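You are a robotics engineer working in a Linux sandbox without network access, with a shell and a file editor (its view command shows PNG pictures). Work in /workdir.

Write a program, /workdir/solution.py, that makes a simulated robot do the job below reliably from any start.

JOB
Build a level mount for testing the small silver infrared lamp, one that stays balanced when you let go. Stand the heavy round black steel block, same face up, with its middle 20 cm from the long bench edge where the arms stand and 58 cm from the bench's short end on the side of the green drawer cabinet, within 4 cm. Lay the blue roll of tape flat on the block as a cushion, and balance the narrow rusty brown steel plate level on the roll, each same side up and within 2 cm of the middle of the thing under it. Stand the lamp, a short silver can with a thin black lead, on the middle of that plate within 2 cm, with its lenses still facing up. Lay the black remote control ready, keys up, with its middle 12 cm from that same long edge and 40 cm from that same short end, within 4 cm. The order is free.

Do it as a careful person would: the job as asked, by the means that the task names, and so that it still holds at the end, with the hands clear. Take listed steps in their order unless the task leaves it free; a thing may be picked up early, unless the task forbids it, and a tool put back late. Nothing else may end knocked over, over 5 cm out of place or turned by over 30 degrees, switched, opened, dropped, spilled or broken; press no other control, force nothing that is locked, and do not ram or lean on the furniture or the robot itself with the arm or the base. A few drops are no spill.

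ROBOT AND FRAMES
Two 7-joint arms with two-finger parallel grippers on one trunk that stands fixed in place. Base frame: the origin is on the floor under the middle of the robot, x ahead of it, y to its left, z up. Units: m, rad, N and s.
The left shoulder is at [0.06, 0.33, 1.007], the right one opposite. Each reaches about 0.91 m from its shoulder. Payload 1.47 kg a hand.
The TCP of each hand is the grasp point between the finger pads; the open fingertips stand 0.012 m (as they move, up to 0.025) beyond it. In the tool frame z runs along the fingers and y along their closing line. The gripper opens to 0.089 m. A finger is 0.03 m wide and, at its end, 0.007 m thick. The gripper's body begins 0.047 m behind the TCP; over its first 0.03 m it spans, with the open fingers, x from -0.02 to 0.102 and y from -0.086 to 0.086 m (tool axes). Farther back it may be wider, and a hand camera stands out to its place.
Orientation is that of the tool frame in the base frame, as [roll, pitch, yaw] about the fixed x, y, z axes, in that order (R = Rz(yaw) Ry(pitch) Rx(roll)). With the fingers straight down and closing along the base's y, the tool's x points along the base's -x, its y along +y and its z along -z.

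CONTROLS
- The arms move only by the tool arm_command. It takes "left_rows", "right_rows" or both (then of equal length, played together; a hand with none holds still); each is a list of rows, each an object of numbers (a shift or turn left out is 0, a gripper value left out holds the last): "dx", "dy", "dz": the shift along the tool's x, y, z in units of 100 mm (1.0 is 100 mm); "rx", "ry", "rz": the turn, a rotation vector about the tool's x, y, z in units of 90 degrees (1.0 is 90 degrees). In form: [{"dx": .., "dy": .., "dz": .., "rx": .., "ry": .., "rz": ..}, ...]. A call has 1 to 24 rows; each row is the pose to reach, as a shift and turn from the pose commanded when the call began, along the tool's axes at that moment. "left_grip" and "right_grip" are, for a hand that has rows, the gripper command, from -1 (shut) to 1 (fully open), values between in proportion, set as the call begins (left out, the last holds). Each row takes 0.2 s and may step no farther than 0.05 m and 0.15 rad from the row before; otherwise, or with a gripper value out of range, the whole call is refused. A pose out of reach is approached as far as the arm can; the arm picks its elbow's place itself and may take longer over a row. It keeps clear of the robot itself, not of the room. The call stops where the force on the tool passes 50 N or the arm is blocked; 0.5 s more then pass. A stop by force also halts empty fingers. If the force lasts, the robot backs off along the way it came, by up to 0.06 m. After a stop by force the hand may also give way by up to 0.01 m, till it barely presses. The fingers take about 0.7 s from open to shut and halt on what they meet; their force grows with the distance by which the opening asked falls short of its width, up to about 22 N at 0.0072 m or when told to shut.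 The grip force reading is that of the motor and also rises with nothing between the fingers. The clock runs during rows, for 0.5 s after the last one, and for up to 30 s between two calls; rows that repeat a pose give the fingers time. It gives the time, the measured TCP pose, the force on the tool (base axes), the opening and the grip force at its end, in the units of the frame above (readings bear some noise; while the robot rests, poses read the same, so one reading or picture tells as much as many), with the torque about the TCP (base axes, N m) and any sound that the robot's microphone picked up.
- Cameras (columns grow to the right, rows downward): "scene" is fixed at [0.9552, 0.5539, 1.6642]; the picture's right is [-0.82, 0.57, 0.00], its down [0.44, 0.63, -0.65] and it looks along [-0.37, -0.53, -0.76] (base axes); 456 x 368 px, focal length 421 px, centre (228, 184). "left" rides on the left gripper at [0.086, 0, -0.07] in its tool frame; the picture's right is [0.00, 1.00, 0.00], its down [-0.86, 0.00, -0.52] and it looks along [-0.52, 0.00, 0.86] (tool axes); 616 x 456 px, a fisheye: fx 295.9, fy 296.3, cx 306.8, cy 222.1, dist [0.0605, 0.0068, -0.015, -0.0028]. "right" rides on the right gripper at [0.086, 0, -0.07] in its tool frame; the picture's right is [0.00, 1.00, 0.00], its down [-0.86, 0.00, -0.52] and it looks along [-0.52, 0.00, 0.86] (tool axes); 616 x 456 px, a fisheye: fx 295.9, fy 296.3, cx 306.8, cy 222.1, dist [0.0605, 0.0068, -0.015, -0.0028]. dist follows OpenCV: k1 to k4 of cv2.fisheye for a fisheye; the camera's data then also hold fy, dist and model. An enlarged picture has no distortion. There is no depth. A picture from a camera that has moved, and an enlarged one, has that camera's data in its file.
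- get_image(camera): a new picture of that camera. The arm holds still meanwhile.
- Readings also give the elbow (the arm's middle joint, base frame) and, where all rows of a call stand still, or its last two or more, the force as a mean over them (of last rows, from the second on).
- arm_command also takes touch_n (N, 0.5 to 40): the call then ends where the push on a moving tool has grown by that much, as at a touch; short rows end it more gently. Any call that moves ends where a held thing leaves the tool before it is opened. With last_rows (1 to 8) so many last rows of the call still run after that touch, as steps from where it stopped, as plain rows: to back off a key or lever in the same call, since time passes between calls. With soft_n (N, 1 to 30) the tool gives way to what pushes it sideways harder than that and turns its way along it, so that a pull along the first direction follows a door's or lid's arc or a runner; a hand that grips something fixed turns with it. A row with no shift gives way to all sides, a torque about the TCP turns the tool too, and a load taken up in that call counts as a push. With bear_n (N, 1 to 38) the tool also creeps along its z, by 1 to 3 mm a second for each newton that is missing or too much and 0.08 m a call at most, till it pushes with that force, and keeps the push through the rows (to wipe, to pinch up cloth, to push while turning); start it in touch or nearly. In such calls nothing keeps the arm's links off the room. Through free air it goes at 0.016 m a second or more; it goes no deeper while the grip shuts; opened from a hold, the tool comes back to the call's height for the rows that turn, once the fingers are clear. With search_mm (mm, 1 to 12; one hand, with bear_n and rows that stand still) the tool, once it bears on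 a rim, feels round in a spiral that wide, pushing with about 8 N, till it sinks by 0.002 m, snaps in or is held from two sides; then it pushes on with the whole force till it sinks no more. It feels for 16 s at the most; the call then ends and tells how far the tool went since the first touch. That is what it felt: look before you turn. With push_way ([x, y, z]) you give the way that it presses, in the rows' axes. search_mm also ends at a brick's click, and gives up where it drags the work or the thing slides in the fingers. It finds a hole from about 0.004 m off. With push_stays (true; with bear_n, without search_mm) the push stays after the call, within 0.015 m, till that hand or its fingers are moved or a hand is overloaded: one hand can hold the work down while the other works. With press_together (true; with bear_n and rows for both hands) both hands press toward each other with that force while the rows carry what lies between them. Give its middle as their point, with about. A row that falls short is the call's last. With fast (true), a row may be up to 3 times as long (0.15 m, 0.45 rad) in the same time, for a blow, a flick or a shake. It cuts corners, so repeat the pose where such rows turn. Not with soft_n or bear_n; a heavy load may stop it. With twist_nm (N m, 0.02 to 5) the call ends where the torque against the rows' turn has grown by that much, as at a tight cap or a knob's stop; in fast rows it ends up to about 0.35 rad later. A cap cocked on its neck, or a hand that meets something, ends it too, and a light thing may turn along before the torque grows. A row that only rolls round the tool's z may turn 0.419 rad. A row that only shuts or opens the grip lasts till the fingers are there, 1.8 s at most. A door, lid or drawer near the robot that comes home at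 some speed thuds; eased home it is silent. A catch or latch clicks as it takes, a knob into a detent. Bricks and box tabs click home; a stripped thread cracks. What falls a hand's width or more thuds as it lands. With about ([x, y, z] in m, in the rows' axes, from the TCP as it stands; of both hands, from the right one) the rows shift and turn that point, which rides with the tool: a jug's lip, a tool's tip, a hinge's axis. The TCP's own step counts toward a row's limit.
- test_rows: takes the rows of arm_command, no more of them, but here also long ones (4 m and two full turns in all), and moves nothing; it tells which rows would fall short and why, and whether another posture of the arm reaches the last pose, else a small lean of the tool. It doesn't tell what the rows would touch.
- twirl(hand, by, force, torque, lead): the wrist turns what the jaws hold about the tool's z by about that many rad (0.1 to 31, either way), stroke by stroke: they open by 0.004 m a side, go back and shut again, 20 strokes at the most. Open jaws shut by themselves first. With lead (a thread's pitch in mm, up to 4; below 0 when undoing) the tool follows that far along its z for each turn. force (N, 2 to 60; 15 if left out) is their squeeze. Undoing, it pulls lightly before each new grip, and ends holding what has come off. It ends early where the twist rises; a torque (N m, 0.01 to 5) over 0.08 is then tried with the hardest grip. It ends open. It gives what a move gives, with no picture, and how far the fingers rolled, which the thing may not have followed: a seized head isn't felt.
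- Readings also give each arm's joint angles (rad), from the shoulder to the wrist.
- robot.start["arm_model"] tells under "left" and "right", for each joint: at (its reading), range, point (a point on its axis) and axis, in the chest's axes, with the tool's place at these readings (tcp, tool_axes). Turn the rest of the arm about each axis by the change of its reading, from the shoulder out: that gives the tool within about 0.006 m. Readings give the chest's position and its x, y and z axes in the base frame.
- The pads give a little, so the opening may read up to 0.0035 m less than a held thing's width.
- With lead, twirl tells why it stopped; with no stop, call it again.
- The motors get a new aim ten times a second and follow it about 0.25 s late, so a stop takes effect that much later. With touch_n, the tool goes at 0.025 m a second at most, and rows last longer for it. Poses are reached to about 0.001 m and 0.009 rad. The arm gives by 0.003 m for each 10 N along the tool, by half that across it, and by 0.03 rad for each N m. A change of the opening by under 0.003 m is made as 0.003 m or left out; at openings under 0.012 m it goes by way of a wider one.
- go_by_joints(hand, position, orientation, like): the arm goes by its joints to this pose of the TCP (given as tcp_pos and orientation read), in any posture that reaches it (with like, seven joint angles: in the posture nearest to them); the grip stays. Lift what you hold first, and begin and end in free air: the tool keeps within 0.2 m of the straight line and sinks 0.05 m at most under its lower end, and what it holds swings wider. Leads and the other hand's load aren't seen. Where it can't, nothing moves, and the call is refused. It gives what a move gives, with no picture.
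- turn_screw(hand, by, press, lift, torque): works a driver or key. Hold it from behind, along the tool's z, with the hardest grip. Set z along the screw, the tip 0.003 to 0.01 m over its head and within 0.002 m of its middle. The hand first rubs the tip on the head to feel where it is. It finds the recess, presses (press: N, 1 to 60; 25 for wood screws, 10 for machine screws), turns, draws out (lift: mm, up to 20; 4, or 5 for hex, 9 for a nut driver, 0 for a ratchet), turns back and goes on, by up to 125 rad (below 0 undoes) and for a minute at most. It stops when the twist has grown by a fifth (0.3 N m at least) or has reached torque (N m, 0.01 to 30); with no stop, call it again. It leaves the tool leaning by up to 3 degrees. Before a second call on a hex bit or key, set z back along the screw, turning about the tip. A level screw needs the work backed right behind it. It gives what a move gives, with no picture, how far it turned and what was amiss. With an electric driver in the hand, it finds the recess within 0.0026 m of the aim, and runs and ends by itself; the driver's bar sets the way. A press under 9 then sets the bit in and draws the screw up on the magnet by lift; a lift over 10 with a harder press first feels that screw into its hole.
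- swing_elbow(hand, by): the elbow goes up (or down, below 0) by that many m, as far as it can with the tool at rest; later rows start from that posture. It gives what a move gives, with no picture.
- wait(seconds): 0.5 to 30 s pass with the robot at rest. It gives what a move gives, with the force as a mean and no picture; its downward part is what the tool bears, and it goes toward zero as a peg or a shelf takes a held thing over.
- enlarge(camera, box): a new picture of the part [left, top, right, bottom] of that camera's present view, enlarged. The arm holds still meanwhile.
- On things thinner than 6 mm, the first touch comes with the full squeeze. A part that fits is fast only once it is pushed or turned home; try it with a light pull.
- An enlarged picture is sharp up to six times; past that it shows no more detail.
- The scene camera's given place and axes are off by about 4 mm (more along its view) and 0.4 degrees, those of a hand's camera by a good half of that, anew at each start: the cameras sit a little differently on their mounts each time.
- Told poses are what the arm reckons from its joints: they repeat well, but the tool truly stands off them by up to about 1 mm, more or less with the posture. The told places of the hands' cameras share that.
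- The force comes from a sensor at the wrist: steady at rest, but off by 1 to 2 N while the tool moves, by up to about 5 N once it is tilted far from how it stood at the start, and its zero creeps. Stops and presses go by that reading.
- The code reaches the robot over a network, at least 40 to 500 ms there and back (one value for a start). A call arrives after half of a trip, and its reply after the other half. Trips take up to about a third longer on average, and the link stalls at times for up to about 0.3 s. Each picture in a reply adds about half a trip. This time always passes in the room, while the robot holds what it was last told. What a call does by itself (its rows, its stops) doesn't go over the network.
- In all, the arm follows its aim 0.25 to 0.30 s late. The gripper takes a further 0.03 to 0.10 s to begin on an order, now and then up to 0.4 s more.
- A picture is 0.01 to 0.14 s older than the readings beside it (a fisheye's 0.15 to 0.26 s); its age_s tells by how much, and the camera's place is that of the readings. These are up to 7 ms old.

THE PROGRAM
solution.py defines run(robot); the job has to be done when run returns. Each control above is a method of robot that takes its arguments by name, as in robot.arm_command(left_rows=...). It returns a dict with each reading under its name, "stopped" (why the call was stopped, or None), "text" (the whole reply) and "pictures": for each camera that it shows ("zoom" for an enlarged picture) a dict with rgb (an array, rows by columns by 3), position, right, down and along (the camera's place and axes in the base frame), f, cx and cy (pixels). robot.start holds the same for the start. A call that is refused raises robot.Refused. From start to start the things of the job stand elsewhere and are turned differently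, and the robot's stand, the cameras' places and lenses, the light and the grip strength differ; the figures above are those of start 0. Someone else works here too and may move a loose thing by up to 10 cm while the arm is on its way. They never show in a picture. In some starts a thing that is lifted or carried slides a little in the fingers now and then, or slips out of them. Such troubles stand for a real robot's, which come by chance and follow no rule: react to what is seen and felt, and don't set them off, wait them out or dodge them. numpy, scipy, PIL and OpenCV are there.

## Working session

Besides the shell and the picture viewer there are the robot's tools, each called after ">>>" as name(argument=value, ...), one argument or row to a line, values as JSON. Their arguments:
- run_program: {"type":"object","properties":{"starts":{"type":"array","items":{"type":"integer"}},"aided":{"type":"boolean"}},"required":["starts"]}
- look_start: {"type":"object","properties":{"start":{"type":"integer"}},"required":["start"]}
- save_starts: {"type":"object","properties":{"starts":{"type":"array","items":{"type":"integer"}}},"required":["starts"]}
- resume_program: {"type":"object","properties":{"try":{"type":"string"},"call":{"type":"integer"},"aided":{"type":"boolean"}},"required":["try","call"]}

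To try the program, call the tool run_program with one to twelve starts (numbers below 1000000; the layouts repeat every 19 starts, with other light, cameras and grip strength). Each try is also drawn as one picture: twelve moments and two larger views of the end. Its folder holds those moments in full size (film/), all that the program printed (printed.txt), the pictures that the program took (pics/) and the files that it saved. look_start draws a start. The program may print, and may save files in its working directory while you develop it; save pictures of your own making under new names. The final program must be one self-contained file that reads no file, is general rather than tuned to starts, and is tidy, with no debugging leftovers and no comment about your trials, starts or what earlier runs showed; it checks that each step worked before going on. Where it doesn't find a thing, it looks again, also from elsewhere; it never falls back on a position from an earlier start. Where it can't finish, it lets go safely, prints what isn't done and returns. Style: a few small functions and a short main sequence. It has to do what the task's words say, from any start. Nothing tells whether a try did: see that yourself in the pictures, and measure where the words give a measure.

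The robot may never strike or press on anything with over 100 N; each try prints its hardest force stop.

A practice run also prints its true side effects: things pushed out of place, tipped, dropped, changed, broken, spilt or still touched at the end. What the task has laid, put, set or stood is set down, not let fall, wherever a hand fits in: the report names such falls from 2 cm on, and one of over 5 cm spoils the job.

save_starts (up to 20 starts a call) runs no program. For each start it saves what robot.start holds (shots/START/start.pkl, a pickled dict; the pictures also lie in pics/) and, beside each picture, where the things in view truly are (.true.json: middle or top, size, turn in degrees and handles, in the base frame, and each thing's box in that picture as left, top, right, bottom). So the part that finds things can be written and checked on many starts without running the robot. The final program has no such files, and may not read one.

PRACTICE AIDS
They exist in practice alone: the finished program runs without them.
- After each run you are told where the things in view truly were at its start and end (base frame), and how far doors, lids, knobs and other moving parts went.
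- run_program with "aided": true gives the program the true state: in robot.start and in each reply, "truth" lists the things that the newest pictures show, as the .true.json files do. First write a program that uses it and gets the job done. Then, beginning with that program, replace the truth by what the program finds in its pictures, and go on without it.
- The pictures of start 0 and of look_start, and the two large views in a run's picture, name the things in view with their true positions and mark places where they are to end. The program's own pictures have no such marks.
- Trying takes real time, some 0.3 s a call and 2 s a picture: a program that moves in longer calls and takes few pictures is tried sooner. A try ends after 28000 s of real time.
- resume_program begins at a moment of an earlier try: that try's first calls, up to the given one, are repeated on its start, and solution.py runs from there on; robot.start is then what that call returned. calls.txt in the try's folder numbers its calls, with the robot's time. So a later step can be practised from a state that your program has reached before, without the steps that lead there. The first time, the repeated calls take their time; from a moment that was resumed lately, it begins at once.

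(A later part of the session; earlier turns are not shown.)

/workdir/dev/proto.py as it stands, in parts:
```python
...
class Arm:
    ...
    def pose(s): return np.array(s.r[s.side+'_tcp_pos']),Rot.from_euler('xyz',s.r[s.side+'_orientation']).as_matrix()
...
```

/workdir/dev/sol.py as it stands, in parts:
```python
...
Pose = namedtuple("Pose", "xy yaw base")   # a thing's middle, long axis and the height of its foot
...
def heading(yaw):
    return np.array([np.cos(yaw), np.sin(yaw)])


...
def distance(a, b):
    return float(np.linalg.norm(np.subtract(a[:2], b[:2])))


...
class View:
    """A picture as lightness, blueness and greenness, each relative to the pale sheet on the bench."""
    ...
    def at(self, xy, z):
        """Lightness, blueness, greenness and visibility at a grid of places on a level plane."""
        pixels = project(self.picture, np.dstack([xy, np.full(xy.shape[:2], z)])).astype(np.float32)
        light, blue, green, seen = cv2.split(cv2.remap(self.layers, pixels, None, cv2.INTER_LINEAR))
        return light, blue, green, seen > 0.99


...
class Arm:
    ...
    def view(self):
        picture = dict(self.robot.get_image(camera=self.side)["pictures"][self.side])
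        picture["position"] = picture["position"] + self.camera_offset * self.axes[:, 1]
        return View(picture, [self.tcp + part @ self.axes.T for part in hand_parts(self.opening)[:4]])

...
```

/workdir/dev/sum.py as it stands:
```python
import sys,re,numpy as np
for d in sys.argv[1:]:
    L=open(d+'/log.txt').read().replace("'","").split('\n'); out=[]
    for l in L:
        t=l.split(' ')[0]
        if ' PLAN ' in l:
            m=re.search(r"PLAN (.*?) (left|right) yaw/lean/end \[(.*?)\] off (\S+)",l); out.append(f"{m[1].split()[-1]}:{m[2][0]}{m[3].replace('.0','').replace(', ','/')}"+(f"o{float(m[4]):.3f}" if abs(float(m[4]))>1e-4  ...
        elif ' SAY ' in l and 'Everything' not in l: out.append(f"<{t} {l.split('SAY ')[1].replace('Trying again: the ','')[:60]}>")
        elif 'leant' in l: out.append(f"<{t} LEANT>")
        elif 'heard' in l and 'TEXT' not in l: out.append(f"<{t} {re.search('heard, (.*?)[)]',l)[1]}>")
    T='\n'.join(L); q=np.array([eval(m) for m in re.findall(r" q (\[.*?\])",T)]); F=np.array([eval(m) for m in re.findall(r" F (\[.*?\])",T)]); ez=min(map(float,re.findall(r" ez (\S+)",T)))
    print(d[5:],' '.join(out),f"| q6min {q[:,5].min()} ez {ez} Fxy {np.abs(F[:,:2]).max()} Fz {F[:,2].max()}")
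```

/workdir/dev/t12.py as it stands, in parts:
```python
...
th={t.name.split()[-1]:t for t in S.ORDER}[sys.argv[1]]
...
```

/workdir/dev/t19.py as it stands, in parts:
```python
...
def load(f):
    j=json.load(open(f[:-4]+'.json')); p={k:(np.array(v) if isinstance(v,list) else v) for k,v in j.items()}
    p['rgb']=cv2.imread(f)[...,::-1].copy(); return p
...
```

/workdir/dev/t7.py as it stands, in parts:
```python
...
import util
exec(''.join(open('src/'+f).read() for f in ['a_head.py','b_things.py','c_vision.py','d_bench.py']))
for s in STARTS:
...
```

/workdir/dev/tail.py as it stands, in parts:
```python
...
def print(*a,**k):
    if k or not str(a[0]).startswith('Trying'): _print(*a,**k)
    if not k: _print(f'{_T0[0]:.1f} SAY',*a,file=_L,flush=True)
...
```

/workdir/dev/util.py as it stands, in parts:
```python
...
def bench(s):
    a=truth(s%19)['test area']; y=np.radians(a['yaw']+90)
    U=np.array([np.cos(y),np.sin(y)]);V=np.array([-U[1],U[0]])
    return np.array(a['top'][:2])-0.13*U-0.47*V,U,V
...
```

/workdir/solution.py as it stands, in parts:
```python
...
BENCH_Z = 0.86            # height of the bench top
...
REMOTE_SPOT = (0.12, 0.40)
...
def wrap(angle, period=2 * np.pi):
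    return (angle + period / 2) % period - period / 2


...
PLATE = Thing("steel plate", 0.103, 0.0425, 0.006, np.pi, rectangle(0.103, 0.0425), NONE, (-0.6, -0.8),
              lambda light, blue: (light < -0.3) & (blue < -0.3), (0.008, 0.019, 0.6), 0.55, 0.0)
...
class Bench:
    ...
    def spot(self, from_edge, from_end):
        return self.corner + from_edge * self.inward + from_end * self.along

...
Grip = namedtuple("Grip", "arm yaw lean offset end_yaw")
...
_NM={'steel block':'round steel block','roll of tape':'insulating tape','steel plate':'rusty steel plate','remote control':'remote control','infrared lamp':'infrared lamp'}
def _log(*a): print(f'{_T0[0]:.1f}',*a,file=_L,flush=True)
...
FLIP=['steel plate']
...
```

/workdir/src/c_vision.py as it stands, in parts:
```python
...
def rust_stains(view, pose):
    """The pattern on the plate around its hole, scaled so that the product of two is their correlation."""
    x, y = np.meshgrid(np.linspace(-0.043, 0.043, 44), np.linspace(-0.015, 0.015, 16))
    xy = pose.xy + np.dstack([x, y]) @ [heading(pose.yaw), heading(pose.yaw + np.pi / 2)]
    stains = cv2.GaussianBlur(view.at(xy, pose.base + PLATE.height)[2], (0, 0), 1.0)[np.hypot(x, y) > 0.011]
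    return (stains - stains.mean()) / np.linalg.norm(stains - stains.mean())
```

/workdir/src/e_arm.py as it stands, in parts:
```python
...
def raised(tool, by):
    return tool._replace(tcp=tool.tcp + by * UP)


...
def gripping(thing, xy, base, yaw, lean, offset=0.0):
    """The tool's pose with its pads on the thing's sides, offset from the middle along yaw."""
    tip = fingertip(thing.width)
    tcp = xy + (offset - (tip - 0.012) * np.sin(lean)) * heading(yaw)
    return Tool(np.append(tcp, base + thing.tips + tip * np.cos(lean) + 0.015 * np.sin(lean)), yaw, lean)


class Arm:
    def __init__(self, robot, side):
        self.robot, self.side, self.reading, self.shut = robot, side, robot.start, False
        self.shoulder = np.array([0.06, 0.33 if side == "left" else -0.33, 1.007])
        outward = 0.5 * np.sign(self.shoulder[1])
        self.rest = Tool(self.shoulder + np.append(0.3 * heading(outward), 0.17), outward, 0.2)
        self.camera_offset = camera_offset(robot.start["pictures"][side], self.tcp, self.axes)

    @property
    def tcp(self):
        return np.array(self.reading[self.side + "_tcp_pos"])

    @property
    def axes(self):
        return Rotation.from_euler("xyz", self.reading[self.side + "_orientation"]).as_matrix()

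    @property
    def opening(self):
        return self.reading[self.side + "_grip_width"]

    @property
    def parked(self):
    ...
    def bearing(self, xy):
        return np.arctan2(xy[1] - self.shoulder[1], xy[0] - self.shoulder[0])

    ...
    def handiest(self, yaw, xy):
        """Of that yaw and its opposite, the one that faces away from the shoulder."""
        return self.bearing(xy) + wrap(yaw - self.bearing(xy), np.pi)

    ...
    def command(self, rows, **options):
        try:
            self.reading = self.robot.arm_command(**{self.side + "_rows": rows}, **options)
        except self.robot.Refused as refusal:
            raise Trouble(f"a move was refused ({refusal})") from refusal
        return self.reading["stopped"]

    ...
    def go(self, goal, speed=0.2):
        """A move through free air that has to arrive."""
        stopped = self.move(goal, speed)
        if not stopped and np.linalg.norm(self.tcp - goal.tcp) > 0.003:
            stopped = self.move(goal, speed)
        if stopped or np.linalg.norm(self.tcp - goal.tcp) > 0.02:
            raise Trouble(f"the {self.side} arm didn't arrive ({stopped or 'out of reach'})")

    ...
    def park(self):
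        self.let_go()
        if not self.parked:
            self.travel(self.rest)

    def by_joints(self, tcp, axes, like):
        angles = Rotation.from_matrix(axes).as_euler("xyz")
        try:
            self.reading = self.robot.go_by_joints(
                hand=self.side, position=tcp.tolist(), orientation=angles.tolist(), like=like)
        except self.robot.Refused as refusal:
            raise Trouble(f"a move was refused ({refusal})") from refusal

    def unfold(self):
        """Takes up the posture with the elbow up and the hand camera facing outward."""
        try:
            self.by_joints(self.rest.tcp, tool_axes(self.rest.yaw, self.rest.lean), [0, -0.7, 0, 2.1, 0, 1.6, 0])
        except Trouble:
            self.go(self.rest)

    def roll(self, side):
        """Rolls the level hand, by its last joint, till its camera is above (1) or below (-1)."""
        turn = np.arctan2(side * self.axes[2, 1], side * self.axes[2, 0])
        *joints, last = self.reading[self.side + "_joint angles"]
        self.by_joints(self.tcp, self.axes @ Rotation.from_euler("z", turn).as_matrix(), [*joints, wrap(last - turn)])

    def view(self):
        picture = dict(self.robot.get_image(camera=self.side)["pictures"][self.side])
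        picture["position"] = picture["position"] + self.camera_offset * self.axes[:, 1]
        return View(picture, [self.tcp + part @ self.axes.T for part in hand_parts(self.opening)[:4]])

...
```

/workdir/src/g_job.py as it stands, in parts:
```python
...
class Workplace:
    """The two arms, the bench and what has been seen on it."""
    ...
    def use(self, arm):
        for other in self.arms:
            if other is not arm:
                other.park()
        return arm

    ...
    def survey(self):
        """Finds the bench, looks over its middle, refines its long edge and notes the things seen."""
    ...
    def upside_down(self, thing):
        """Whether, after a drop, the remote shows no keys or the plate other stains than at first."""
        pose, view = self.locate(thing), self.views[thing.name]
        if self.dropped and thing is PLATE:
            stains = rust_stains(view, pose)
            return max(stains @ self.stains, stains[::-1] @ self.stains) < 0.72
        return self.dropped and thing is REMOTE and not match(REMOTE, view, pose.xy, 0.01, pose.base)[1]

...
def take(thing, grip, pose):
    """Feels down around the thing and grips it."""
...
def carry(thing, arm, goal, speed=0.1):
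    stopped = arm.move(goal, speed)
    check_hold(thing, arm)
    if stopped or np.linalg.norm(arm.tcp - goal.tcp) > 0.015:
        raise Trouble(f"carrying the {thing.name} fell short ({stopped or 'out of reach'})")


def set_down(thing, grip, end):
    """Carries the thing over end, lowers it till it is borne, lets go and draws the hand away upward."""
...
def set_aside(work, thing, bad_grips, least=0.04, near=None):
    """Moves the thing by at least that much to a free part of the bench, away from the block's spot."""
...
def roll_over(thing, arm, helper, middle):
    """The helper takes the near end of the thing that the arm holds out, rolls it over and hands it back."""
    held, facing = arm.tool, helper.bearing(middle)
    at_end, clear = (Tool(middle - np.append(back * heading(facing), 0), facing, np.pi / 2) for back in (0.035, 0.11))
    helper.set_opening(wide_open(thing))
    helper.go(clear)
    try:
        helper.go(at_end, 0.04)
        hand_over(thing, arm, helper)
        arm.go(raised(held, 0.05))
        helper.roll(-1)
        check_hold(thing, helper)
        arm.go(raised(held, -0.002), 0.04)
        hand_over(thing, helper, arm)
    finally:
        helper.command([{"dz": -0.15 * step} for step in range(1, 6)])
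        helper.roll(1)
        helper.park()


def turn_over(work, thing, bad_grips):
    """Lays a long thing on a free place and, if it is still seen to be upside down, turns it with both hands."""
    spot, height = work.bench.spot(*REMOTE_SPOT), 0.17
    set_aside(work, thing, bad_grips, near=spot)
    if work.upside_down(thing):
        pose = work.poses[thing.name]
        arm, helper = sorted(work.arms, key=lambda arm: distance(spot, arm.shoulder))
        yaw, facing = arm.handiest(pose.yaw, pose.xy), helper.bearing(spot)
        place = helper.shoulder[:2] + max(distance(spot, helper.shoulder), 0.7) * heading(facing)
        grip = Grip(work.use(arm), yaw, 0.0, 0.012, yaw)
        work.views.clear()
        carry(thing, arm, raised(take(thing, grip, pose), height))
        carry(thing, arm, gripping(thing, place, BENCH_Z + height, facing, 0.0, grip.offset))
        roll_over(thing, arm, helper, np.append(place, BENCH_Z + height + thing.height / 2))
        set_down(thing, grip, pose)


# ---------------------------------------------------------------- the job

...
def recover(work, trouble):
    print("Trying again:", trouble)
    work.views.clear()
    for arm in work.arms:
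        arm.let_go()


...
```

View /workdir/dev/h.png

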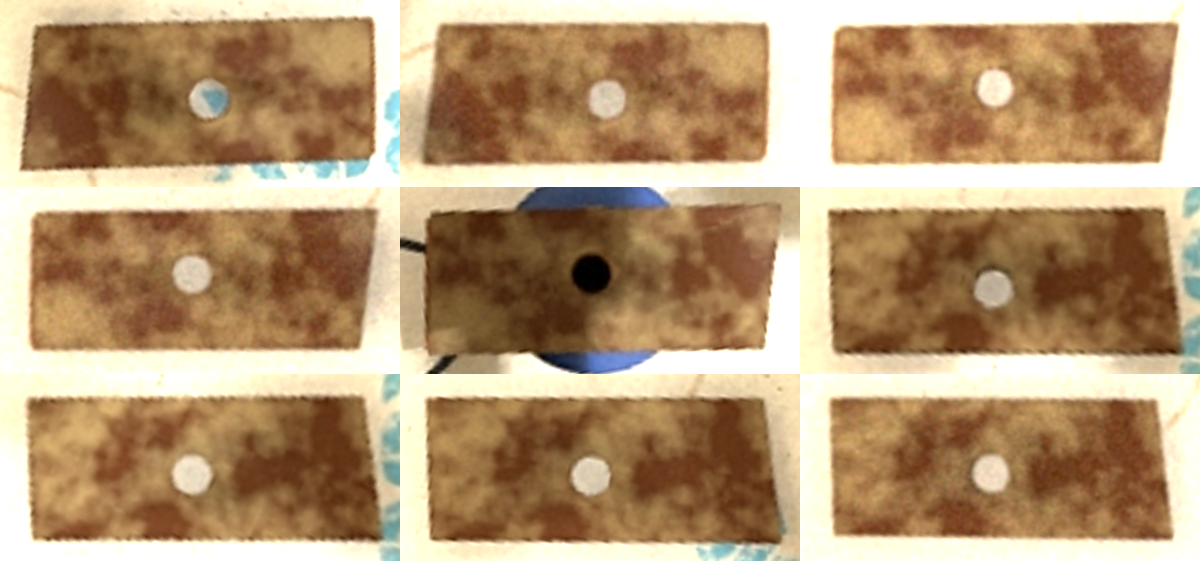

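```bash
cd /workdir && cat > dev/t21.py <<'E'
import sys,pickle,re,glob,os,numpy as np,cv2
sys.path.insert(0,'dev'); import sol as S
from sol import heading
OPT=[(1,99),(1,6),(1,4),(1,3),(0.7,3),(1,2),(1.3,3)]
def face(view,pose):
    a,b=np.meshgrid(np.linspace(-0.043,0.043,44),np.linspace(-0.015,0.015,16))
    xy=pose.xy+a[...,None]*heading(pose.yaw)+b[...,None]*heading(pose.yaw+np.pi/2)
    g=view.at(xy,pose.base+0.006)[2]; out=[]; m=np.hypot(a,b)>0.01
    g=np.where(m,g,g[m].mean())
    for s,t in OPT:
        p=(cv2.GaussianBlur(g,(0,0),s)-cv2.GaussianBlur(g,(0,0),t))[m]; p=p-p.mean(); out.append(p/np.linalg.norm(p))
    return out
res={}
for d in sorted(glob.glob('runs/*/views.pkl')):
    d=os.path.dirname(d)
    if int(d[5:8])<16: continue
    log=open(d+'/log.txt').read(); ms={}
    for m in re.finditer(r"match (\d+) steel plate r 0.16 base (\S+) score (\S+) \(\[(.*?)\], (-?\d+)\)(.*)",log):
        n=int(m[1]); t=re.search(r"'tilt', (\d+)",m[6])
        if float(m[3])>0.55 and (n not in ms or float(m[3])>ms[n][0]): ms[n]=(float(m[3]),float(m[2]),np.array(eval(m[4])),np.radians(int(m[5])),int(t[1]) if t else -1)
    if len(ms)<2: continue
    V=pickle.load(open(d+'/views.pkl','rb')); ref=None
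    for n,(sc,base,xy,yaw,tilt) in ms.items():
        if S.distance(xy,V[n][0]['position'])>0.045: continue
        f=face(S.View(V[n][0],V[n][1]),S.Pose(xy,yaw,base))
        if ref is None: ref=f
        else: res.setdefault(tilt>90,[]).append([max(a@b,a@b[::-1]) for a,b in zip(f,ref)])
print(OPT)
for k,r in res.items(): r=np.sort(np.array(r),0); print(k,len(r)); print((r[-3:] if k else r[:4]).round(2))
E
python3 dev/t21.py; awk '$1>136 && $1<144' runs/043_start15/log.txt | grep match | cut -c1-140
```

```text
[(1, 99), (1, 6), (1, 4), (1, 3), (0.7, 3), (1, 2), (1.3, 3)]
False 134
[[0.72 0.89 0.86 0.84 0.84 0.83 0.85]
 [0.88 0.89 0.88 0.86 0.84 0.83 0.87]
 [0.88 0.9  0.88 0.87 0.85 0.84 0.88]
 [0.88 0.9  0.89 0.88 0.86 0.86 0.88]]
True 35
[[0.57 0.41 0.38 0.34 0.32 0.3  0.37]
 [0.58 0.41 0.38 0.34 0.32 0.3  0.37]
 [0.63 0.41 0.38 0.34 0.32 0.31 0.37]]
136.3 match 26 steel plate r 0.04 base 0.86 score 0.0 None None
136.3 match 26 steel plate r 0.04 base 0.867 score 0.0 None None
141.9 match 27 steel plate r 0.16 base 0.86 score 0.62 ([0.461, 0.238], 128) ('err', [-2.0, 3.0], 'z', 0.86, 'tilt', 0)
141.9 match 27 steel plate r 0.16 base 0.913 score 0.38 ([0.456, 0.242], 128) ('err', [-7.0, 7.0], 'z', 0.86, 'tilt', 0)
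143.4 match 28 steel plate r 0.16 base 0.86 score 0.83 ([0.464, 0.236], 128) ('err', [1.0, 1.0], 'z', 0.86, 'tilt', 0)
143.4 match 28 steel plate r 0.16 base 0.913 score 0.37 ([0.474, 0.23], 128) ('err', [11.0, -5.0], 'z', 0.86, 'tilt', 0)
```

```bash
cd /workdir && python3 - <<'E'
def sub(f,a,b):
    s=open('src/'+f).read(); assert s.count(a)==1,(f,a,s.count(a)); open('src/'+f,'w').write(s.replace(a,b))
s=open('src/e_arm.py').read(); old=open('dev/src_v3/e_arm.py').read()
unf=old[old.index('    def unfold(self):'):old.index('    def view(self):')]
a=s.index('    def by_joints('); b=s.index('    def view(self):')
s=s[:a]+unf+'''    def roll(self, side):
        """Rolls the level hand till its camera is above (1) or below (-1); the elbow swings along over the top."""
        way = -side * np.sign(self.shoulder[1]) * np.pi / 2
        turn = way + wrap(np.arctan2(side * self.axes[2, 1], side * self.axes[2, 0]) - way)
        self.command([{"rz": float(share * turn / (np.pi / 2))} for share in np.arange(1, 21) / 20])

'''+s[b:]
open('src/e_arm.py','w').write(s)
sub('c_vision.py','''    stains = cv2.GaussianBlur(view.at(xy, pose.base + PLATE.height)[2], (0, 0), 1.0)[np.hypot(x, y) > 0.011]
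    return (stains - stains.mean()) / np.linalg.norm(stains - stains.mean())
''','''    green, solid = view.at(xy, pose.base + PLATE.height)[2], np.hypot(x, y) > 0.01
    green[~solid] = green[solid].mean()
    stains = (cv2.GaussianBlur(green, (0, 0), 1.0) - cv2.GaussianBlur(green, (0, 0), 4.0))[solid]
    return stains / np.linalg.norm(stains)
''')
sub('g_job.py',"self.stains) < 0.72","self.stains) < 0.6")
s=open('src/g_job.py').read()
a=s.index('def turn_over('); b=s.index('# ---------------------------------------------------------------- the job')
s=s[:a]+'''def meeting_place(work):
    """A place over the bench, beside the stack, that suits one upright hand and one that reaches across."""
    def misfit(place):
        return abs(np.sort([distance(place, arm.shoulder) for arm in work.arms]) - (0.48, 0.7)).sum()

    return min((work.bench.spot(0.12, along) for along in (0.25, 0.3, 0.35, 0.4, 0.45, 0.7)), key=misfit)


def turn_over(work, thing, bad_grips):
    """Lays a long thing on a free place and, if it is still seen to be upside down, turns it with both hands."""
    set_aside(work, thing, bad_grips, near=work.bench.spot(*REMOTE_SPOT))
    if work.upside_down(thing):
        pose, place, height = work.poses[thing.name], meeting_place(work), 0.17
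        arm, helper = sorted(work.arms, key=lambda arm: distance(place, arm.shoulder))
        yaw = arm.handiest(pose.yaw, pose.xy)
        grip = Grip(work.use(arm), yaw, 0.0, 0.012, yaw)
        work.views.clear()
        carry(thing, arm, raised(take(thing, grip, pose), height))
        carry(thing, arm, gripping(thing, place, BENCH_Z + height, helper.bearing(place), 0.0, grip.offset))
        roll_over(thing, arm, helper, np.append(place, BENCH_Z + height + thing.height / 2))
        set_down(thing, grip, pose)


'''+s[b:]
open('src/g_job.py','w').write(s)
E
cat > dev/flip.py <<'E'

# ---- practice only: turn a thing over on purpose, so that the program has to notice it and turn it back
_ud=Workplace.upside_down; _force={n:1 for n in FLIP}
def _upside(s,th):
    s.dropped=True; r=_ud(s,th)
    if th.period==np.pi: _log('UPSIDE',th.name,r,_TR.get(_NM[th.name],{}).get('tilt'))
    return r or bool(_force.get(th.name))
Workplace.upside_down=_upside
_ro=roll_over
def roll_over(th,*a):
    _force[th.name]=0; _log('ROLL',th.name); _ro(th,*a); _log('ROLLED')
E
cat > dev/flip_run.py <<'E'
# only the plate, without building the stack
def _run(robot):
    work=Workplace(robot); work.survey(); bad=[]
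    for k in range(5):
        try:
            if not work.upside_down(PLATE): break
            turn_over(work,PLATE,bad)
        except Trouble as t: recover(work,t)
    for a in work.arms: a.park()
E
./build.sh dev; { echo "FLIP=['steel plate']"; cat dev/flip.py dev/flip_run.py; } >> solution.py; awk 'length>120' src/*.py
```

```text
1108 solution.py
```

>>> run_program(
  starts=[3,2,15],
  aided=true,
)

```text
start 3: the program ran to its end; ended at 307 s after 190 calls; force stops 0; side effects: rusty plate tipped; rusty plate was dropped, not set down; picture: runs/044_start3/film.png
truly, at the start (base frame, m): round steel block middle [0.802, 0.105, 0.877], turned 106.0 degrees; test area top [0.51, 0.02, 0.86], turned -90.0 degrees; insulating tape middle [0.637, -0.007, 0.873], turned -17.0 degrees; rusty steel plate middle [0.458, -0.016, 0.863], turned -90.0 degrees; infrared lamp middle [0.618, 0.377, 0.895], turned -90.0 degrees; remote control middle [0.697, 0.312, 0.866], turned -90.0 degrees; extension jack middle [0.436, 0.244, 0.866], turned 173.0 degrees; camera stand middle [0.448, 0.344, 0.893], turned to -0.0 degrees (shut 0.0, open 70.0); pink power jack middle [0.386, 0.351, 0.866], turned -169.0 degrees; extension plug middle [0.481, 0.215, 0.865], turned -14.0 degrees; camera B2 video jack middle [0.387, 0.366, 0.867], turned -180.0 degrees; black power lead middle [0.414, 0.356, 0.869]; black video lead middle [0.414, 0.362, 0.868]; wing nut middle [0.475, 0.34, 0.873], turned to -0.0 degrees (shut 0.0, open 90.0); coupler's grey jack middle [0.513, -0.25, 0.867], turned 90.0 degrees; black extension lead middle [0.497, 0.288, 0.863]
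truly, at the end (base frame, m): round steel block middle [0.802, 0.105, 0.877], turned 106.0 degrees; test area top [0.51, 0.02, 0.86], turned -90.0 degrees; insulating tape middle [0.637, -0.007, 0.873], turned -17.0 degrees; rusty steel plate middle [0.478, -0.041, 0.863], turned -163.0 degrees; infrared lamp middle [0.618, 0.377, 0.895], turned -90.0 degrees; remote control middle [0.697, 0.312, 0.866], turned -90.0 degrees; wing nut middle [0.496, 0.462, 0.91], turned to 0.0 degrees (shut 0.0, open 90.0); camera stand middle [0.466, 0.469, 0.891], turned to 4.6 degrees (shut 0.0, open 70.0); camera B2 video jack middle [0.387, 0.366, 0.867], turned -180.0 degrees; camera stand middle [0.448, 0.344, 0.893], turned to -0.0 degrees (shut 0.0, open 70.0); pink power jack middle [0.386, 0.351, 0.866], turned -169.0 degrees; bullet camera middle [0.489, 0.385, 0.892], turned -104.0 degrees; black power lead middle [0.414, 0.356, 0.869]; camera B1 video jack middle [0.44, 0.566, 0.867], turned 67.0 degrees; bullet camera middle [0.513, 0.504, 0.892], turned -113.0 degrees; red power jack middle [0.447, 0.578, 0.867], turned 143.0 degrees
truly, parts that move: camera stand turns from 0 (shut) to 70 (open) degrees: -0 at the start, -0 to 4.6 on the way, 4.6 at the end; wing nut turns from 0 (shut) to 90 (open) degrees: -0 at the start, -0 to -0 on the way, 0 at the end; camera stand turns from 0 (shut) to 70 (open) degrees: 4.6 at the start, 4.6 to 4.6 on the way, 4.6 at the end; camera stand turns from 0 (shut) to 70 (open) degrees: -0 at the start, -0 to -0 on the way, -0 at the end; recorder switch turns from -12 (shut) to 12 (open) degrees: -12 at the start, -12 to -12 on the way, -12 at the end; erase button slides from 0 (shut) to 2 (open) mm: -0 at the start, -0 to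 -0 on the way, -0 at the end; snapshot button slides from 0 (shut) to 2 (open) mm: -0 at the start, -0 to -0 on the way, -0 at the end; wing nut turns from 0 (shut) to 90 (open) degrees: -0 at the start, -0 to -0 on the way, -0 at the end
tilts [0, 7, 180, 0, 0]

start 2: the program ran to its end; ended at 268 s after 143 calls; force stops 0; side effects: none; picture: runs/044_start2/film.png
truly, at the start (base frame, m): round steel block middle [0.465, -0.49, 0.877], turned 63.0 degrees; test area top [0.304, -0.417, 0.86], turned -135.0 degrees; insulating tape middle [0.526, -0.649, 0.872], turned 68.0 degrees; rusty steel plate middle [0.246, -0.447, 0.863], turned -135.0 degrees; infrared lamp middle [0.633, -0.241, 0.895], turned -135.0 degrees; remote control middle [0.643, -0.343, 0.866], turned -135.0 degrees; pink power jack middle [0.451, -0.095, 0.866], turned 146.0 degrees; camera B2 video jack middle [0.461, -0.086, 0.867], turned 135.0 degrees; camera stand middle [0.489, -0.144, 0.893], turned to -0.0 degrees (shut 0.0, open 70.0); black power lead middle [0.474, -0.111, 0.869]; black video lead middle [0.478, -0.108, 0.868]; extension jack middle [0.41, -0.207, 0.866], turned 128.0 degrees; wing nut middle [0.505, -0.166, 0.873], turned to -0.0 degrees (shut 0.0, open 90.0); bullet camera middle [0.547, -0.145, 0.892], turned -149.0 degrees; camera stand middle [0.591, -0.069, 0.891], turned to 4.6 degrees (shut 0.0, open 70.0); wing nut middle [0.607, -0.095, 0.91], turned to 0.0 degrees (shut 0.0, open 90.0)
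truly, at the end (base frame, m): round steel block middle [0.465, -0.49, 0.877], turned 63.0 degrees; test area top [0.304, -0.417, 0.86], turned -135.0 degrees; insulating tape middle [0.526, -0.649, 0.872], turned 68.0 degrees; rusty steel plate middle [0.248, -0.446, 0.863], turned 160.0 degrees; infrared lamp middle [0.633, -0.241, 0.895], turned -135.0 degrees; remote control middle [0.643, -0.343, 0.866], turned -135.0 degrees; recorder switch middle [0.298, -0.642, 0.887], turned to -12.0 degrees (shut -12.0, open 12.0); erase button middle [0.296, -0.684, 0.911], slid to -0.0 (shut 0.0, open 0.002); snapshot button middle [0.321, -0.71, 0.911], slid to -0.0 (shut 0.0, open 0.002); black video test lead middle [0.476, -0.606, 0.874]; record button middle [0.346, -0.735, 0.911], slid to -0.0 (shut 0.0, open 0.002); test recorder middle [0.311, -0.757, 0.962], turned 135.0 degrees; extension plug middle [0.422, -0.259, 0.865], turned -59.0 degrees; coupler's grey jack middle [0.115, -0.61, 0.867], turned 45.0 degrees; black power lead middle [0.563, -0.35, 0.88]; small black plug middle [0.547, -0.341, 0.865], turned 153.0 degrees
truly, parts that move: camera stand turns from 0 (shut) to 70 (open) degrees: -0 at the start, -0 to -0 on the way, -0 at the end; wing nut turns from 0 (shut) to 90 (open) degrees: -0 at the start, -0 to -0 on the way, -0 at the end; camera stand turns from 0 (shut) to 70 (open) degrees: 4.6 at the start, 4.6 to 4.6 on the way, 4.6 at the end; wing nut turns from 0 (shut) to 90 (open) degrees: 0 at the start, 0 to 0 on the way, 0 at the end; recorder switch turns from -12 (shut) to 12 (open) degrees: -12 at the start, -12 to -12 on the way, -12 at the end; erase button slides from 0 (shut) to 2 (open) mm: -0 at the start, -0 to -0 on the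 way, -0 at the end; snapshot button slides from 0 (shut) to 2 (open) mm: -0 at the start, -0 to -0 on the way, -0 at the end; record button slides from 0 (shut) to 2 (open) mm: -0 at the start, -0 to -0 on the way, -0 at the end
tilts [0, 4, 0, 0, 0]

start 15: the program ran to its end; ended at 274 s after 148 calls; force stops 0; side effects: none; picture: runs/044_start15/film.png
truly, at the start (base frame, m): round steel block middle [0.618, 0.526, 0.877], turned 103.0 degrees; test area top [0.452, 0.34, 0.86], turned -45.0 degrees; insulating tape middle [0.687, 0.474, 0.872], turned 23.0 degrees; rusty steel plate middle [0.387, 0.285, 0.863], turned -45.0 degrees; infrared lamp middle [0.276, 0.668, 0.895], turned -45.0 degrees; remote control middle [0.378, 0.679, 0.866], turned -45.0 degrees; extension plug middle [0.294, 0.457, 0.865], turned 31.0 degrees; extension jack middle [0.242, 0.445, 0.866], turned -142.0 degrees; camera stand middle [0.179, 0.525, 0.893], turned to -0.0 degrees (shut 0.0, open 70.0); black extension lead middle [0.254, 0.52, 0.863]; marker pen middle [0.628, 0.048, 0.869], turned -42.0 degrees; bullet camera middle [0.18, 0.583, 0.892], turned -59.0 degrees; black power lead middle [0.146, 0.509, 0.869]; black video lead middle [0.143, 0.513, 0.868]; pink power jack middle [0.131, 0.486, 0.866], turned -124.0 degrees; black power lead middle [0.385, 0.598, 0.88]
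truly, at the end (base frame, m): round steel block middle [0.618, 0.526, 0.877], turned 103.0 degrees; test area top [0.452, 0.34, 0.86], turned -45.0 degrees; insulating tape middle [0.687, 0.474, 0.872], turned 23.0 degrees; rusty steel plate middle [0.479, 0.253, 0.863], turned -11.0 degrees; infrared lamp middle [0.276, 0.668, 0.895], turned -45.0 degrees; remote control middle [0.378, 0.679, 0.866], turned -45.0 degrees; extension plug middle [0.294, 0.457, 0.865], turned 31.0 degrees; extension jack middle [0.242, 0.445, 0.866], turned -142.0 degrees; camera stand middle [0.179, 0.525, 0.893], turned to -0.0 degrees (shut 0.0, open 70.0); black extension lead middle [0.254, 0.52, 0.863]; black power lead middle [0.385, 0.598, 0.88]; small black plug middle [0.376, 0.583, 0.865], turned -117.0 degrees; wing nut middle [0.201, 0.54, 0.873], turned to -0.0 degrees (shut 0.0, open 90.0); bullet camera middle [0.18, 0.583, 0.892], turned -59.0 degrees; log key middle [0.358, 0.643, 0.873], slid to -0.0 (shut 0.0, open 0.001); zoom key middle [0.351, 0.651, 0.873], slid to -0.0 (shut 0.0, open 0.001)
truly, parts that move: camera stand turns from 0 (shut) to 70 (open) degrees: -0 at the start, -0 to -0 on the way, -0 at the end; log key slides from 0 (shut) to 1 (open) mm: -0 at the start, -0 to -0 on the way, -0 at the end; zoom key slides from 0 (shut) to 1 (open) mm: -0 at the start, -0 to -0 on the way, -0 at the end; info key slides from 0 (shut) to 1 (open) mm: -0 at the start, -0 to -0 on the way, -0 at the end; erase button slides from 0 (shut) to 2 (open) mm: -0 at the start, -0 to -0 on the way, -0 at the end; recorder switch turns from -12 (shut) to 12 (open) degrees: -12 at the start, -12 to -12 on the way, -12 at the end; snapshot button slides from 0 (shut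) to 2 (open) mm: -0 at the start, -0 to -0 on the way, -0 at the end; camera stand turns from 0 (shut) to 70 (open) degrees: -0 at the start, -0 to -0 on the way, -0 at the end
tilts [0, 5, 0, 0, 0]
```

```bash
cd /workdir && python3 dev/sum.py runs/044* | cut -c1-900; for s in 2 15; do awk '/ ROLL /{c++} c==1; /ROLLED/{if(c==1) exit}' runs/044_start$s/log.txt | cut -c1-150; done; echo; awk '/ ROLL /{c++} c>=1' runs/044_start3/log.txt | grep -v "base 0.913\|TEXT" | cut -c1-190 | head -40
```

```text
044_start15 plate:l-55/0/-20o0.024 <44.3 steel plate slipped out of the fingers> plate:l-39/0/-20 plate:l-20/0/-20 | q6min -1.4 ez 0.96 Fxy 2.5 Fz 2.8
044_start2 plate:r36/0/-30 <41.8 steel plate slipped out of the fingers> plate:r20/0/-30 plate:r-28/0/-28 | q6min -1.3 ez 1.06 Fxy 2.5 Fz 2.2
044_start3 plate:r80/0/40 <81.3 steel plate slipped out of the fingers> plate:r40/0/40 <110.4 steel plate slipped out of the fingers> plate:r37/0/37 <163.8 steel plate slipped out of the fingers> plate:r19/0/20 <187.5 steel plate slipped out of the fingers> plate:r25/0/24 | q6min -1.3 ez 1.2 Fxy 1.5 Fz 3.3
97.7 ROLL steel plate
99.1    l 3 {'left_grip': 0.4943820224719102} [0.323, 0.4739, 1.1773] F [-0.1, 0.3, -0.5] w 0.066 q [-0.2, -0.7, -0.1, 2.1, -0.1, 1.6, 0.1] ez 1.26  
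103.9    l 17  [0.3959, -0.1556, 1.0316] F [1.1, 2.4, -1.7] w 0.066 q [0.2, 0.6, 0.9, 2.4, 0.0, -1.3, -0.5] ez 1.23  
106.5    l 10  [0.4377, -0.2181, 1.0334] F [1.2, 1.9, -1.9] w 0.066 q [0.3, 0.7, 0.9, 2.1, 0.0, -1.1, -0.6] ez 1.2  
109.3    l 3 {'left_grip': -1.0} [0.4373, -0.2178, 1.0331] F [2.3, 2.4, -1.9] w 0.0428 q [0.3, 0.7, 0.9, 2.1, 0.0, -1.1, -0.6] ez 1.2  
110.7    r 3 {'right_grip': 0.4943820224719102} [0.4646, -0.258, 1.0545] F [-0.2, -0.2, -0.7] w 0.066 q [-0.2, -0.2, 0.3, 2.0, 0.1, 1.3, 1.1] ez 1.3  
111.7    r 2  [0.4651, -0.2575, 1.1056] F [-0.5, -0.8, -0.7] w 0.066 q [-0.2, -0.2, 0.3, 1.9, 0.1, 1.5, 1.1] ez 1.3  
116.3    l 20  [0.4366, -0.2185, 1.033] F [1.0, 2.3, -1.6] w 0.0428 q [1.2, 0.6, -0.2, 2.1, -0.0, -1.1, -3.0] ez 1.23  
118.3    r 7  [0.4654, -0.2568, 1.0535] F [-0.2, 0.1, -0.1] w 0.066 q [-0.2, -0.2, 0.3, 2.0, 0.1, 1.3, 1.1] ez 1.3  
119.9    r 3 {'right_grip': -1.0} [0.4644, -0.2577, 1.0539] F [-2.3, -1.8, 0.6] w 0.0428 q [-0.2, -0.2, 0.3, 2.0, 0.1, 1.3, 1.1] ez 1.3  
121.2    l 3 {'left_grip': 0.4943820224719102} [0.437, -0.2181, 1.0336] F [1.0, 2.2, -1.8] w 0.0663 q [1.2, 0.6, -0.2, 2.1, -0.0, -1.1, -3.0] ez 1.23 
122.8    l 5  [0.3938, -0.1563, 1.0345] F [0.8, 2.0, -2.2] w 0.0663 q [1.4, 0.4, -0.5, 2.4, -0.0, -1.2, -3.0] ez 1.25  
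127.4    l 20  [0.3946, -0.1566, 1.0335] F [0.9, 2.2, -1.9] w 0.0663 q [0.8, 0.4, 0.2, 2.4, 0.0, -1.2, -0.1] ez 1.26  
131.6    l 14  [0.5076, 0.3293, 1.2084] F [0.5, 0.8, -0.8] w 0.0663 q [-0.2, -0.5, 0.2, 2.1, 0.1, 1.0, -0.1] ez 1.29  
134.6    l 1  [0.3242, 0.4742, 1.1774] F [0.0, 0.2, -0.1] w 0.0663 q [-0.2, -0.7, -0.2, 2.1, -0.1, 1.6, 0.1] ez 1.26  
134.6 ROLLED
99.5 ROLL steel plate
101.0    r 3 {'right_grip': 0.4943820224719102} [0.3232, -0.4735, 1.177] F [-0.1, -0.2, -0.2] w 0.066 q [-0.2, -0.7, -0.2, 2.1, -0.1, 1.6, 0.1] ez 1.2
105.2    r 17  [0.4618, 0.1605, 1.0325] F [0.7, 0.0, 0.2] w 0.066 q [-1.5, -0.7, 2.2, 2.3, -0.0, -1.2, 0.6] ez 1.21  
107.7    r 10  [0.5075, 0.2193, 1.0336] F [0.2, 0.2, 0.1] w 0.066 q [-1.6, -0.9, 2.2, 1.9, -0.0, -1.0, 0.7] ez 1.17  
109.3    r 3 {'right_grip': -1.0} [0.5074, 0.2192, 1.0334] F [2.4, -1.5, 0.0] w 0.0428 q [-1.6, -0.9, 2.2, 2.0, -0.0, -1.0, 0.7] ez 1.17  
110.7    l 3 {'left_grip': 0.4943820224719102} [0.5377, 0.2559, 1.0544] F [-0.1, 0.2, 0.3] w 0.0663 q [0.2, 0.0, -0.0, 1.8, 0.0, 1.3, 1.0] ez 1.3  
111.7    l 2  [0.5378, 0.256, 1.1041] F [-0.5, 0.2, 0.1] w 0.0663 q [0.2, 0.0, -0.0, 1.6, 0.0, 1.5, 1.0] ez 1.3  
116.3    r 20  [0.507, 0.2196, 1.0326] F [-0.4, -0.2, -0.1] w 0.0428 q [-1.4, -1.8, 1.3, 1.9, -0.1, -1.1, -1.2] ez 0.96  
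118.3    l 7  [0.5378, 0.256, 1.0525] F [-0.3, 0.2, 0.3] w 0.0663 q [0.2, 0.0, -0.0, 1.8, 0.0, 1.4, 1.0] ez 1.3  
119.9    l 3 {'left_grip': -1.0} [0.5375, 0.2564, 1.0527] F [-1.0, 0.7, 0.9] w 0.0428 q [0.2, 0.0, -0.0, 1.8, 0.0, 1.4, 1.0] ez 1.3  
121.5    r 3 {'right_grip': 0.4943820224719102} [0.5073, 0.2197, 1.0338] F [-0.1, -0.1, 0.0] w 0.066 q [-1.4, -1.8, 1.3, 1.9, -0.1, -1.1, -1.2] ez 0.9
123.0    r 5  [0.459, 0.1615, 1.0335] F [0.3, -0.1, 0.0] w 0.066 q [-1.3, -1.7, 1.4, 2.2, -0.1, -1.2, -1.4] ez 0.98  
127.6    r 20  [0.4595, 0.1617, 1.034] F [-0.1, 0.1, -0.5] w 0.066 q [-1.6, -0.6, 2.3, 2.3, -0.0, -1.2, 0.4] ez 1.22  
131.1    r 14  [0.5125, -0.3298, 1.2052] F [0.4, -0.1, 0.3] w 0.066 q [-1.2, 0.5, 1.9, 1.4, 2.3, -1.4, -2.6] ez 1.27  
136.9    r 1  [0.3234, -0.4735, 1.1771] F [0.4, 0.1, -0.1] w 0.066 q [-0.2, -0.7, -0.2, 2.1, -0.1, 1.6, 0.1] ez 1.26  
136.9 ROLLED

248.1 ROLL steel plate
249.5    l 3 {'left_grip': 0.4943820224719102} [0.3218, 0.4731, 1.1776] F [-0.3, 0.0, 0.1] w 0.0661 q [-0.2, -0.7, -0.2, 2.1, -0.2, 1.6, 0.2] ez 1.26  
253.6    l 17  [0.4261, -0.1148, 1.0323] F [0.4, 0.3, -0.1] w 0.0661 q [0.0, 0.6, 1.0, 2.5, 0.0, -1.3, -0.5] ez 1.23  
256.2    l 10  [0.4754, -0.1723, 1.0335] F [-0.3, 0.3, 0.4] w 0.0661 q [0.2, 0.7, 0.9, 2.2, 0.0, -1.1, -0.6] ez 1.2  
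257.8    l 3 {'left_grip': -1.0} [0.4751, -0.1722, 1.0334] F [-1.5, -0.9, 0.0] w 0.0429 q [0.2, 0.7, 0.9, 2.2, 0.0, -1.1, -0.6] ez 1.2  
259.2    r 3 {'right_grip': 0.4943820224719102} [0.5062, -0.2078, 1.0549] F [-0.5, -0.1, -0.4] w 0.0661 q [0.2, -0.1, 0.1, 1.8, 0.0, 1.4, 1.1] ez 1.3  
260.2    r 2  [0.5051, -0.2087, 1.1028] F [-0.2, 0.0, -0.7] w 0.0661 q [0.2, -0.1, 0.1, 1.7, 0.0, 1.5, 1.1] ez 1.3  
264.9    l 20  [0.4756, -0.172, 1.0334] F [-0.2, 0.1, 0.2] w 0.0429 q [1.0, 0.5, -0.2, 2.2, -0.0, -1.1, -3.1] ez 1.24  
267.0    r 7  [0.5054, -0.208, 1.0539] F [-0.4, -0.2, 0.0] w 0.0661 q [0.2, -0.1, 0.1, 1.9, 0.0, 1.3, 1.1] ez 1.3  
268.6    r 3 {'right_grip': -1.0} [0.5062, -0.2075, 1.0538] F [1.2, 1.5, 0.1] w 0.0429 q [0.2, -0.1, 0.1, 1.9, 0.0, 1.3, 1.1] ez 1.3  
270.0    l 3 {'left_grip': 0.4943820224719102} [0.4761, -0.172, 1.0338] F [0.0, 0.2, 0.3] w 0.0661 q [1.0, 0.5, -0.2, 2.2, -0.0, -1.1, -3.1] ez 1.24  
271.6    l 5  [0.4279, -0.114, 1.0337] F [0.0, 0.0, 0.2] w 0.0661 q [1.2, 0.4, -0.4, 2.5, -0.0, -1.3, -3.0] ez 1.26  
276.2    l 20  [0.4282, -0.1143, 1.0336] F [0.4, 0.3, 0.0] w 0.0661 q [0.6, 0.4, 0.3, 2.5, 0.0, -1.3, -0.1] ez 1.26  
280.2    l 13  [0.5083, 0.3291, 1.2083] F [-0.1, -0.2, 0.2] w 0.0661 q [-0.1, -0.5, 0.1, 2.1, 0.1, 1.0, -0.0] ez 1.29  
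283.2    l 1  [0.3235, 0.4734, 1.1768] F [-0.2, 0.0, 0.0] w 0.0661 q [-0.2, -0.7, -0.2, 2.1, -0.1, 1.6, 0.1] ez 1.26  
283.2 ROLLED
287.4    r 17  [0.4898, -0.0351, 1.0526] F [-0.4, 0.0, 0.0] w 0.0429 q [0.4, 0.2, 0.3, 1.6, -0.0, 1.4, 0.2] ez 1.29  
292.8    r 24 {'touch_n': 4} [0.4915, -0.0351, 0.9585] F [-0.3, 0.1, 0.3] w 0.0429 q [0.3, 0.2, 0.3, 1.8, -0.1, 1.1, 0.2] ez 1.28  
296.5    r 15 {'touch_n': 4} [0.4914, -0.0352, 0.8992] F [-0.5, -0.1, 0.3] w 0.0429 q [0.4, 0.2, 0.3, 1.9, -0.1, 1.0, 0.2] ez 1.28  
299.9    r 20 {'touch_n': 3} [0.4916, -0.0347, 0.8843] F [-0.5, -0.1, 0.4] w 0.0429 q [0.4, 0.3, 0.3, 2.0, -0.1, 0.9, 0.2] ez 1.28 stopped in row 14 (right hand): the force on the tool chang
301.3    r 3 {'right_grip': 0.4943820224719102} [0.4916, -0.0347, 0.8843] F [-0.5, 0.2, 0.0] w 0.0661 q [0.4, 0.3, 0.3, 2.0, -0.1, 0.9, 0.2] ez 1.28  
302.7    r 4  [0.4914, -0.0342, 0.9249] F [-0.5, 0.1, -0.2] w 0.0661 q [0.4, 0.2, 0.3, 1.9, -0.1, 1.0, 0.2] ez 1.28  
304.1    r 4  [0.4911, -0.0345, 1.0104] F [-0.2, 0.2, 0.0] w 0.0661 q [0.4, 0.2, 0.3, 1.7, -0.0, 1.3, 0.2] ez 1.29  
307.3    r 13  [0.3243, -0.4757, 1.1753] F [-0.9, 0.1, 0.0] w 0.0661 q [-0.1, -0.7, -0.2, 2.1, -0.2, 1.6, 0.2] ez 1.26  
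```

```bash
cd /workdir && for s in 3 2 15; do echo == $s; grep -v "base 0.913\|TEXT" runs/044_start$s/log.txt | sed 's/ q \[.*\] ez [0-9.]*//' | grep -B4 "SAY.*slipped" | cut -c1-150; done; grep "match.*plate r 0.16 base 0.86" runs/044_start3/log.txt | cut -c1-140
```

```text
== 3
77.0 match 14 steel plate r 0.04 base 0.86 score 0.74 ([0.501, -0.048], 40) ('err', [5.0, 3.0], 'z', 0.86, 'tilt', 0)
78.8    r 3 {'right_grip': -0.20224719101123578} [0.5086, -0.0406, 0.8841] F [-0.2, 0.1, 0.4] w 0.0429  
80.1    r 3 {'right_grip': -1.0} [0.5086, -0.0406, 0.8841] F [-0.3, -0.3, 0.4] w 0.0429  
81.3    r 9  [0.5077, -0.0404, 0.9555] F [0.1, 0.1, 1.0] w 0.0 stopped in row 4 (right hand): the held thing left the tool; the commanded pose is now 
81.3 SAY Trying again: the steel plate slipped out of the fingers
--
105.8    r 3 {'right_grip': -1.0} [0.4998, -0.0502, 0.8841] F [0.0, 0.5, 0.2] w 0.0429  
108.0    r 4  [0.4994, -0.05, 0.9279] F [-0.2, 0.2, -1.8] w 0.0429  
109.2    r 3  [0.4616, -0.0379, 0.9272] F [-0.1, 0.0, -1.5] w 0.0429  
110.4    r 7 {'touch_n': 4} [0.4617, -0.038, 0.9174] F [-0.1, -0.4, 0.2] w 0.0 stopped in row 3 (right hand): the held thing left the tool; the comman
110.4 SAY Trying again: the steel plate slipped out of the fingers
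--
158.7 match 25 steel plate r 0.04 base 0.86 score 0.72 ([0.512, -0.048], 38) ('err', [4.0, 3.0], 'z', 0.86, 'tilt', 0)
160.7    r 3 {'right_grip': -0.20224719101123578} [0.5198, -0.042, 0.8845] F [-0.6, 0.0, 0.6] w 0.0429  
161.9    r 3 {'right_grip': -1.0} [0.5198, -0.042, 0.8845] F [-0.5, 0.0, 0.4] w 0.0429  
163.8    r 9  [0.5209, -0.0412, 1.0109] F [0.2, 0.3, 0.1] w 0.0 stopped in row 7 (right hand): the held thing left the tool; the commanded pose is now
163.8 SAY Trying again: the steel plate slipped out of the fingers
--
182.8 match 29 steel plate r 0.04 base 0.86 score 0.73 ([0.521, -0.06], 19) ('err', [6.0, 1.0], 'z', 0.86, 'tilt', 0)
184.8    r 3 {'right_grip': -0.20224719101123578} [0.5178, -0.0598, 0.8835] F [-0.7, -0.7, 1.3] w 0.0429  
186.0    r 3 {'right_grip': -1.0} [0.5179, -0.0598, 0.8835] F [-0.4, -0.4, 0.9] w 0.0429  
187.5    r 4  [0.5172, -0.0597, 0.9289] F [-0.3, 0.0, 0.2] w 0.0 stopped in row 4 (right hand): the held thing left the tool; the commanded pose is no
187.5 SAY Trying again: the steel plate slipped out of the fingers
== 2
37.7    r 3 {'right_grip': -0.20224719101123578} [0.2468, -0.445, 0.8841] F [0.5, -0.2, 0.1] w 0.0428  
38.9    r 3 {'right_grip': -1.0} [0.2468, -0.445, 0.8841] F [0.3, 0.0, 0.1] w 0.0428  
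40.3    r 4  [0.2469, -0.4446, 0.9286] F [0.3, 0.0, -1.3] w 0.0428  
41.8    r 15  [0.2498, -0.4592, 0.9287] F [-0.2, -0.3, -0.3] w 0.0099 stopped in row 6 (right hand): the held thing left the tool; the commanded pose 
41.8 SAY Trying again: the steel plate slipped out of the fingers
== 15
40.0    l 3 {'left_grip': -0.20224719101123578} [0.4003, 0.2674, 0.8839] F [1.5, 1.0, 2.6] w 0.0431  
41.2    l 3 {'left_grip': -1.0} [0.4003, 0.2674, 0.8839] F [1.3, 0.9, 2.6] w 0.0431  
42.6    l 4  [0.3994, 0.2678, 0.9274] F [-0.2, 0.4, -1.8] w 0.0431  
44.3    l 8  [0.4852, 0.2714, 0.9282] F [0.1, 0.1, 0.1] w 0.0 stopped in row 6 (left hand): the held thing left the tool; the commanded pose is now th
44.3 SAY Trying again: the steel plate slipped out of the fingers
26.8 match 8 steel plate r 0.16 base 0.86 score 0.83 ([0.457, -0.016], 80) ('err', [-1.0, 0.0], 'z', 0.86, 'tilt', 0)
67.3 match 12 steel plate r 0.16 base 0.86 score 0.81 ([0.498, -0.049], 40) ('err', [2.0, 2.0], 'z', 0.86, 'tilt', 0)
89.3 match 15 steel plate r 0.16 base 0.86 score 0.81 ([0.5, -0.05], 40) ('err', [3.0, 2.0], 'z', 0.86, 'tilt', 0)
117.1 match 19 steel plate r 0.16 base 0.86 score 0.81 ([0.469, -0.046], 37) ('err', [2.0, 2.0], 'z', 0.86, 'tilt', 0)
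149.4 match 23 steel plate r 0.16 base 0.86 score 0.8 ([0.51, -0.05], 37) ('err', [2.0, 1.0], 'z', 0.86, 'tilt', 0)
169.4 match 26 steel plate r 0.16 base 0.86 score 0.81 ([0.517, -0.06], 19) ('err', [2.0, 1.0], 'z', 0.86, 'tilt', 0)
194.6 match 30 steel plate r 0.16 base 0.86 score 0.81 ([0.516, -0.061], 24) ('err', [3.0, 2.0], 'z', 0.86, 'tilt', 0)
229.5 match 34 steel plate r 0.16 base 0.86 score 0.81 ([0.481, -0.04], 26) ('err', [3.0, 1.0], 'z', 0.86, 'tilt', 0)
```

```bash
cd /workdir && python3 - <<'E'
def sub(f,a,b):
    s=open('src/'+f).read(); assert s.count(a)==1,(f,a,s.count(a)); open('src/'+f,'w').write(s.replace(a,b))
s=open('src/e_arm.py').read()
a=s.index('    def roll('); b=s.index('    def view(self):')
s=s[:a]+'''    def roll(self, side, way):
        """Rolls the level hand that way round (1 or -1) till its camera is above (side 1) or below (side -1)."""
        quarters = way + wrap(np.arctan2(side * self.axes[2, 1], side * self.axes[2, 0]) / (np.pi / 2) - way, 4)
        self.command([{"rz": float(share * quarters)} for share in np.arange(1, 21) / 20])

'''+s[b:]
open('src/e_arm.py','w').write(s)
sub('e_arm.py','''    @property
    def opening(self):''','''    @property
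    def elbow(self):
        return np.array(self.reading[self.side + "_elbow"])

    @property
    def opening(self):''')
g='g_job.py'
sub(g,'''    helper.go(clear)
''','''    helper.go(clear)
    way = np.sign(helper.bearing(helper.elbow) - facing)      # the elbow, which swings along, is to pass over the top
''')
sub(g,"helper.roll(-1)","helper.roll(-1, way)")
sub(g,"helper.roll(1)","helper.roll(1, -way)")
sub(g,"way = np.sign(helper.bearing(helper.elbow) - facing)      # the elbow, which swings along, is to pass over the top","way = np.sign(wrap(helper.bearing(helper.elbow) - facing))      # the elbow swings along: over the top, not down")
sub(g,"raised(take(thing, grip, pose), height))","raised(take(thing, grip, pose), height), 0.06)")
E
sed -i 's/range(5)/range(8)/' dev/flip_run.py
./build.sh dev; { echo "FLIP=['remote control']"; cat dev/flip.py; sed 's/PLATE/REMOTE/g' dev/flip_run.py; } >> solution.py; awk 'length>120' src/*.py
```

```text
1112 solution.py
```

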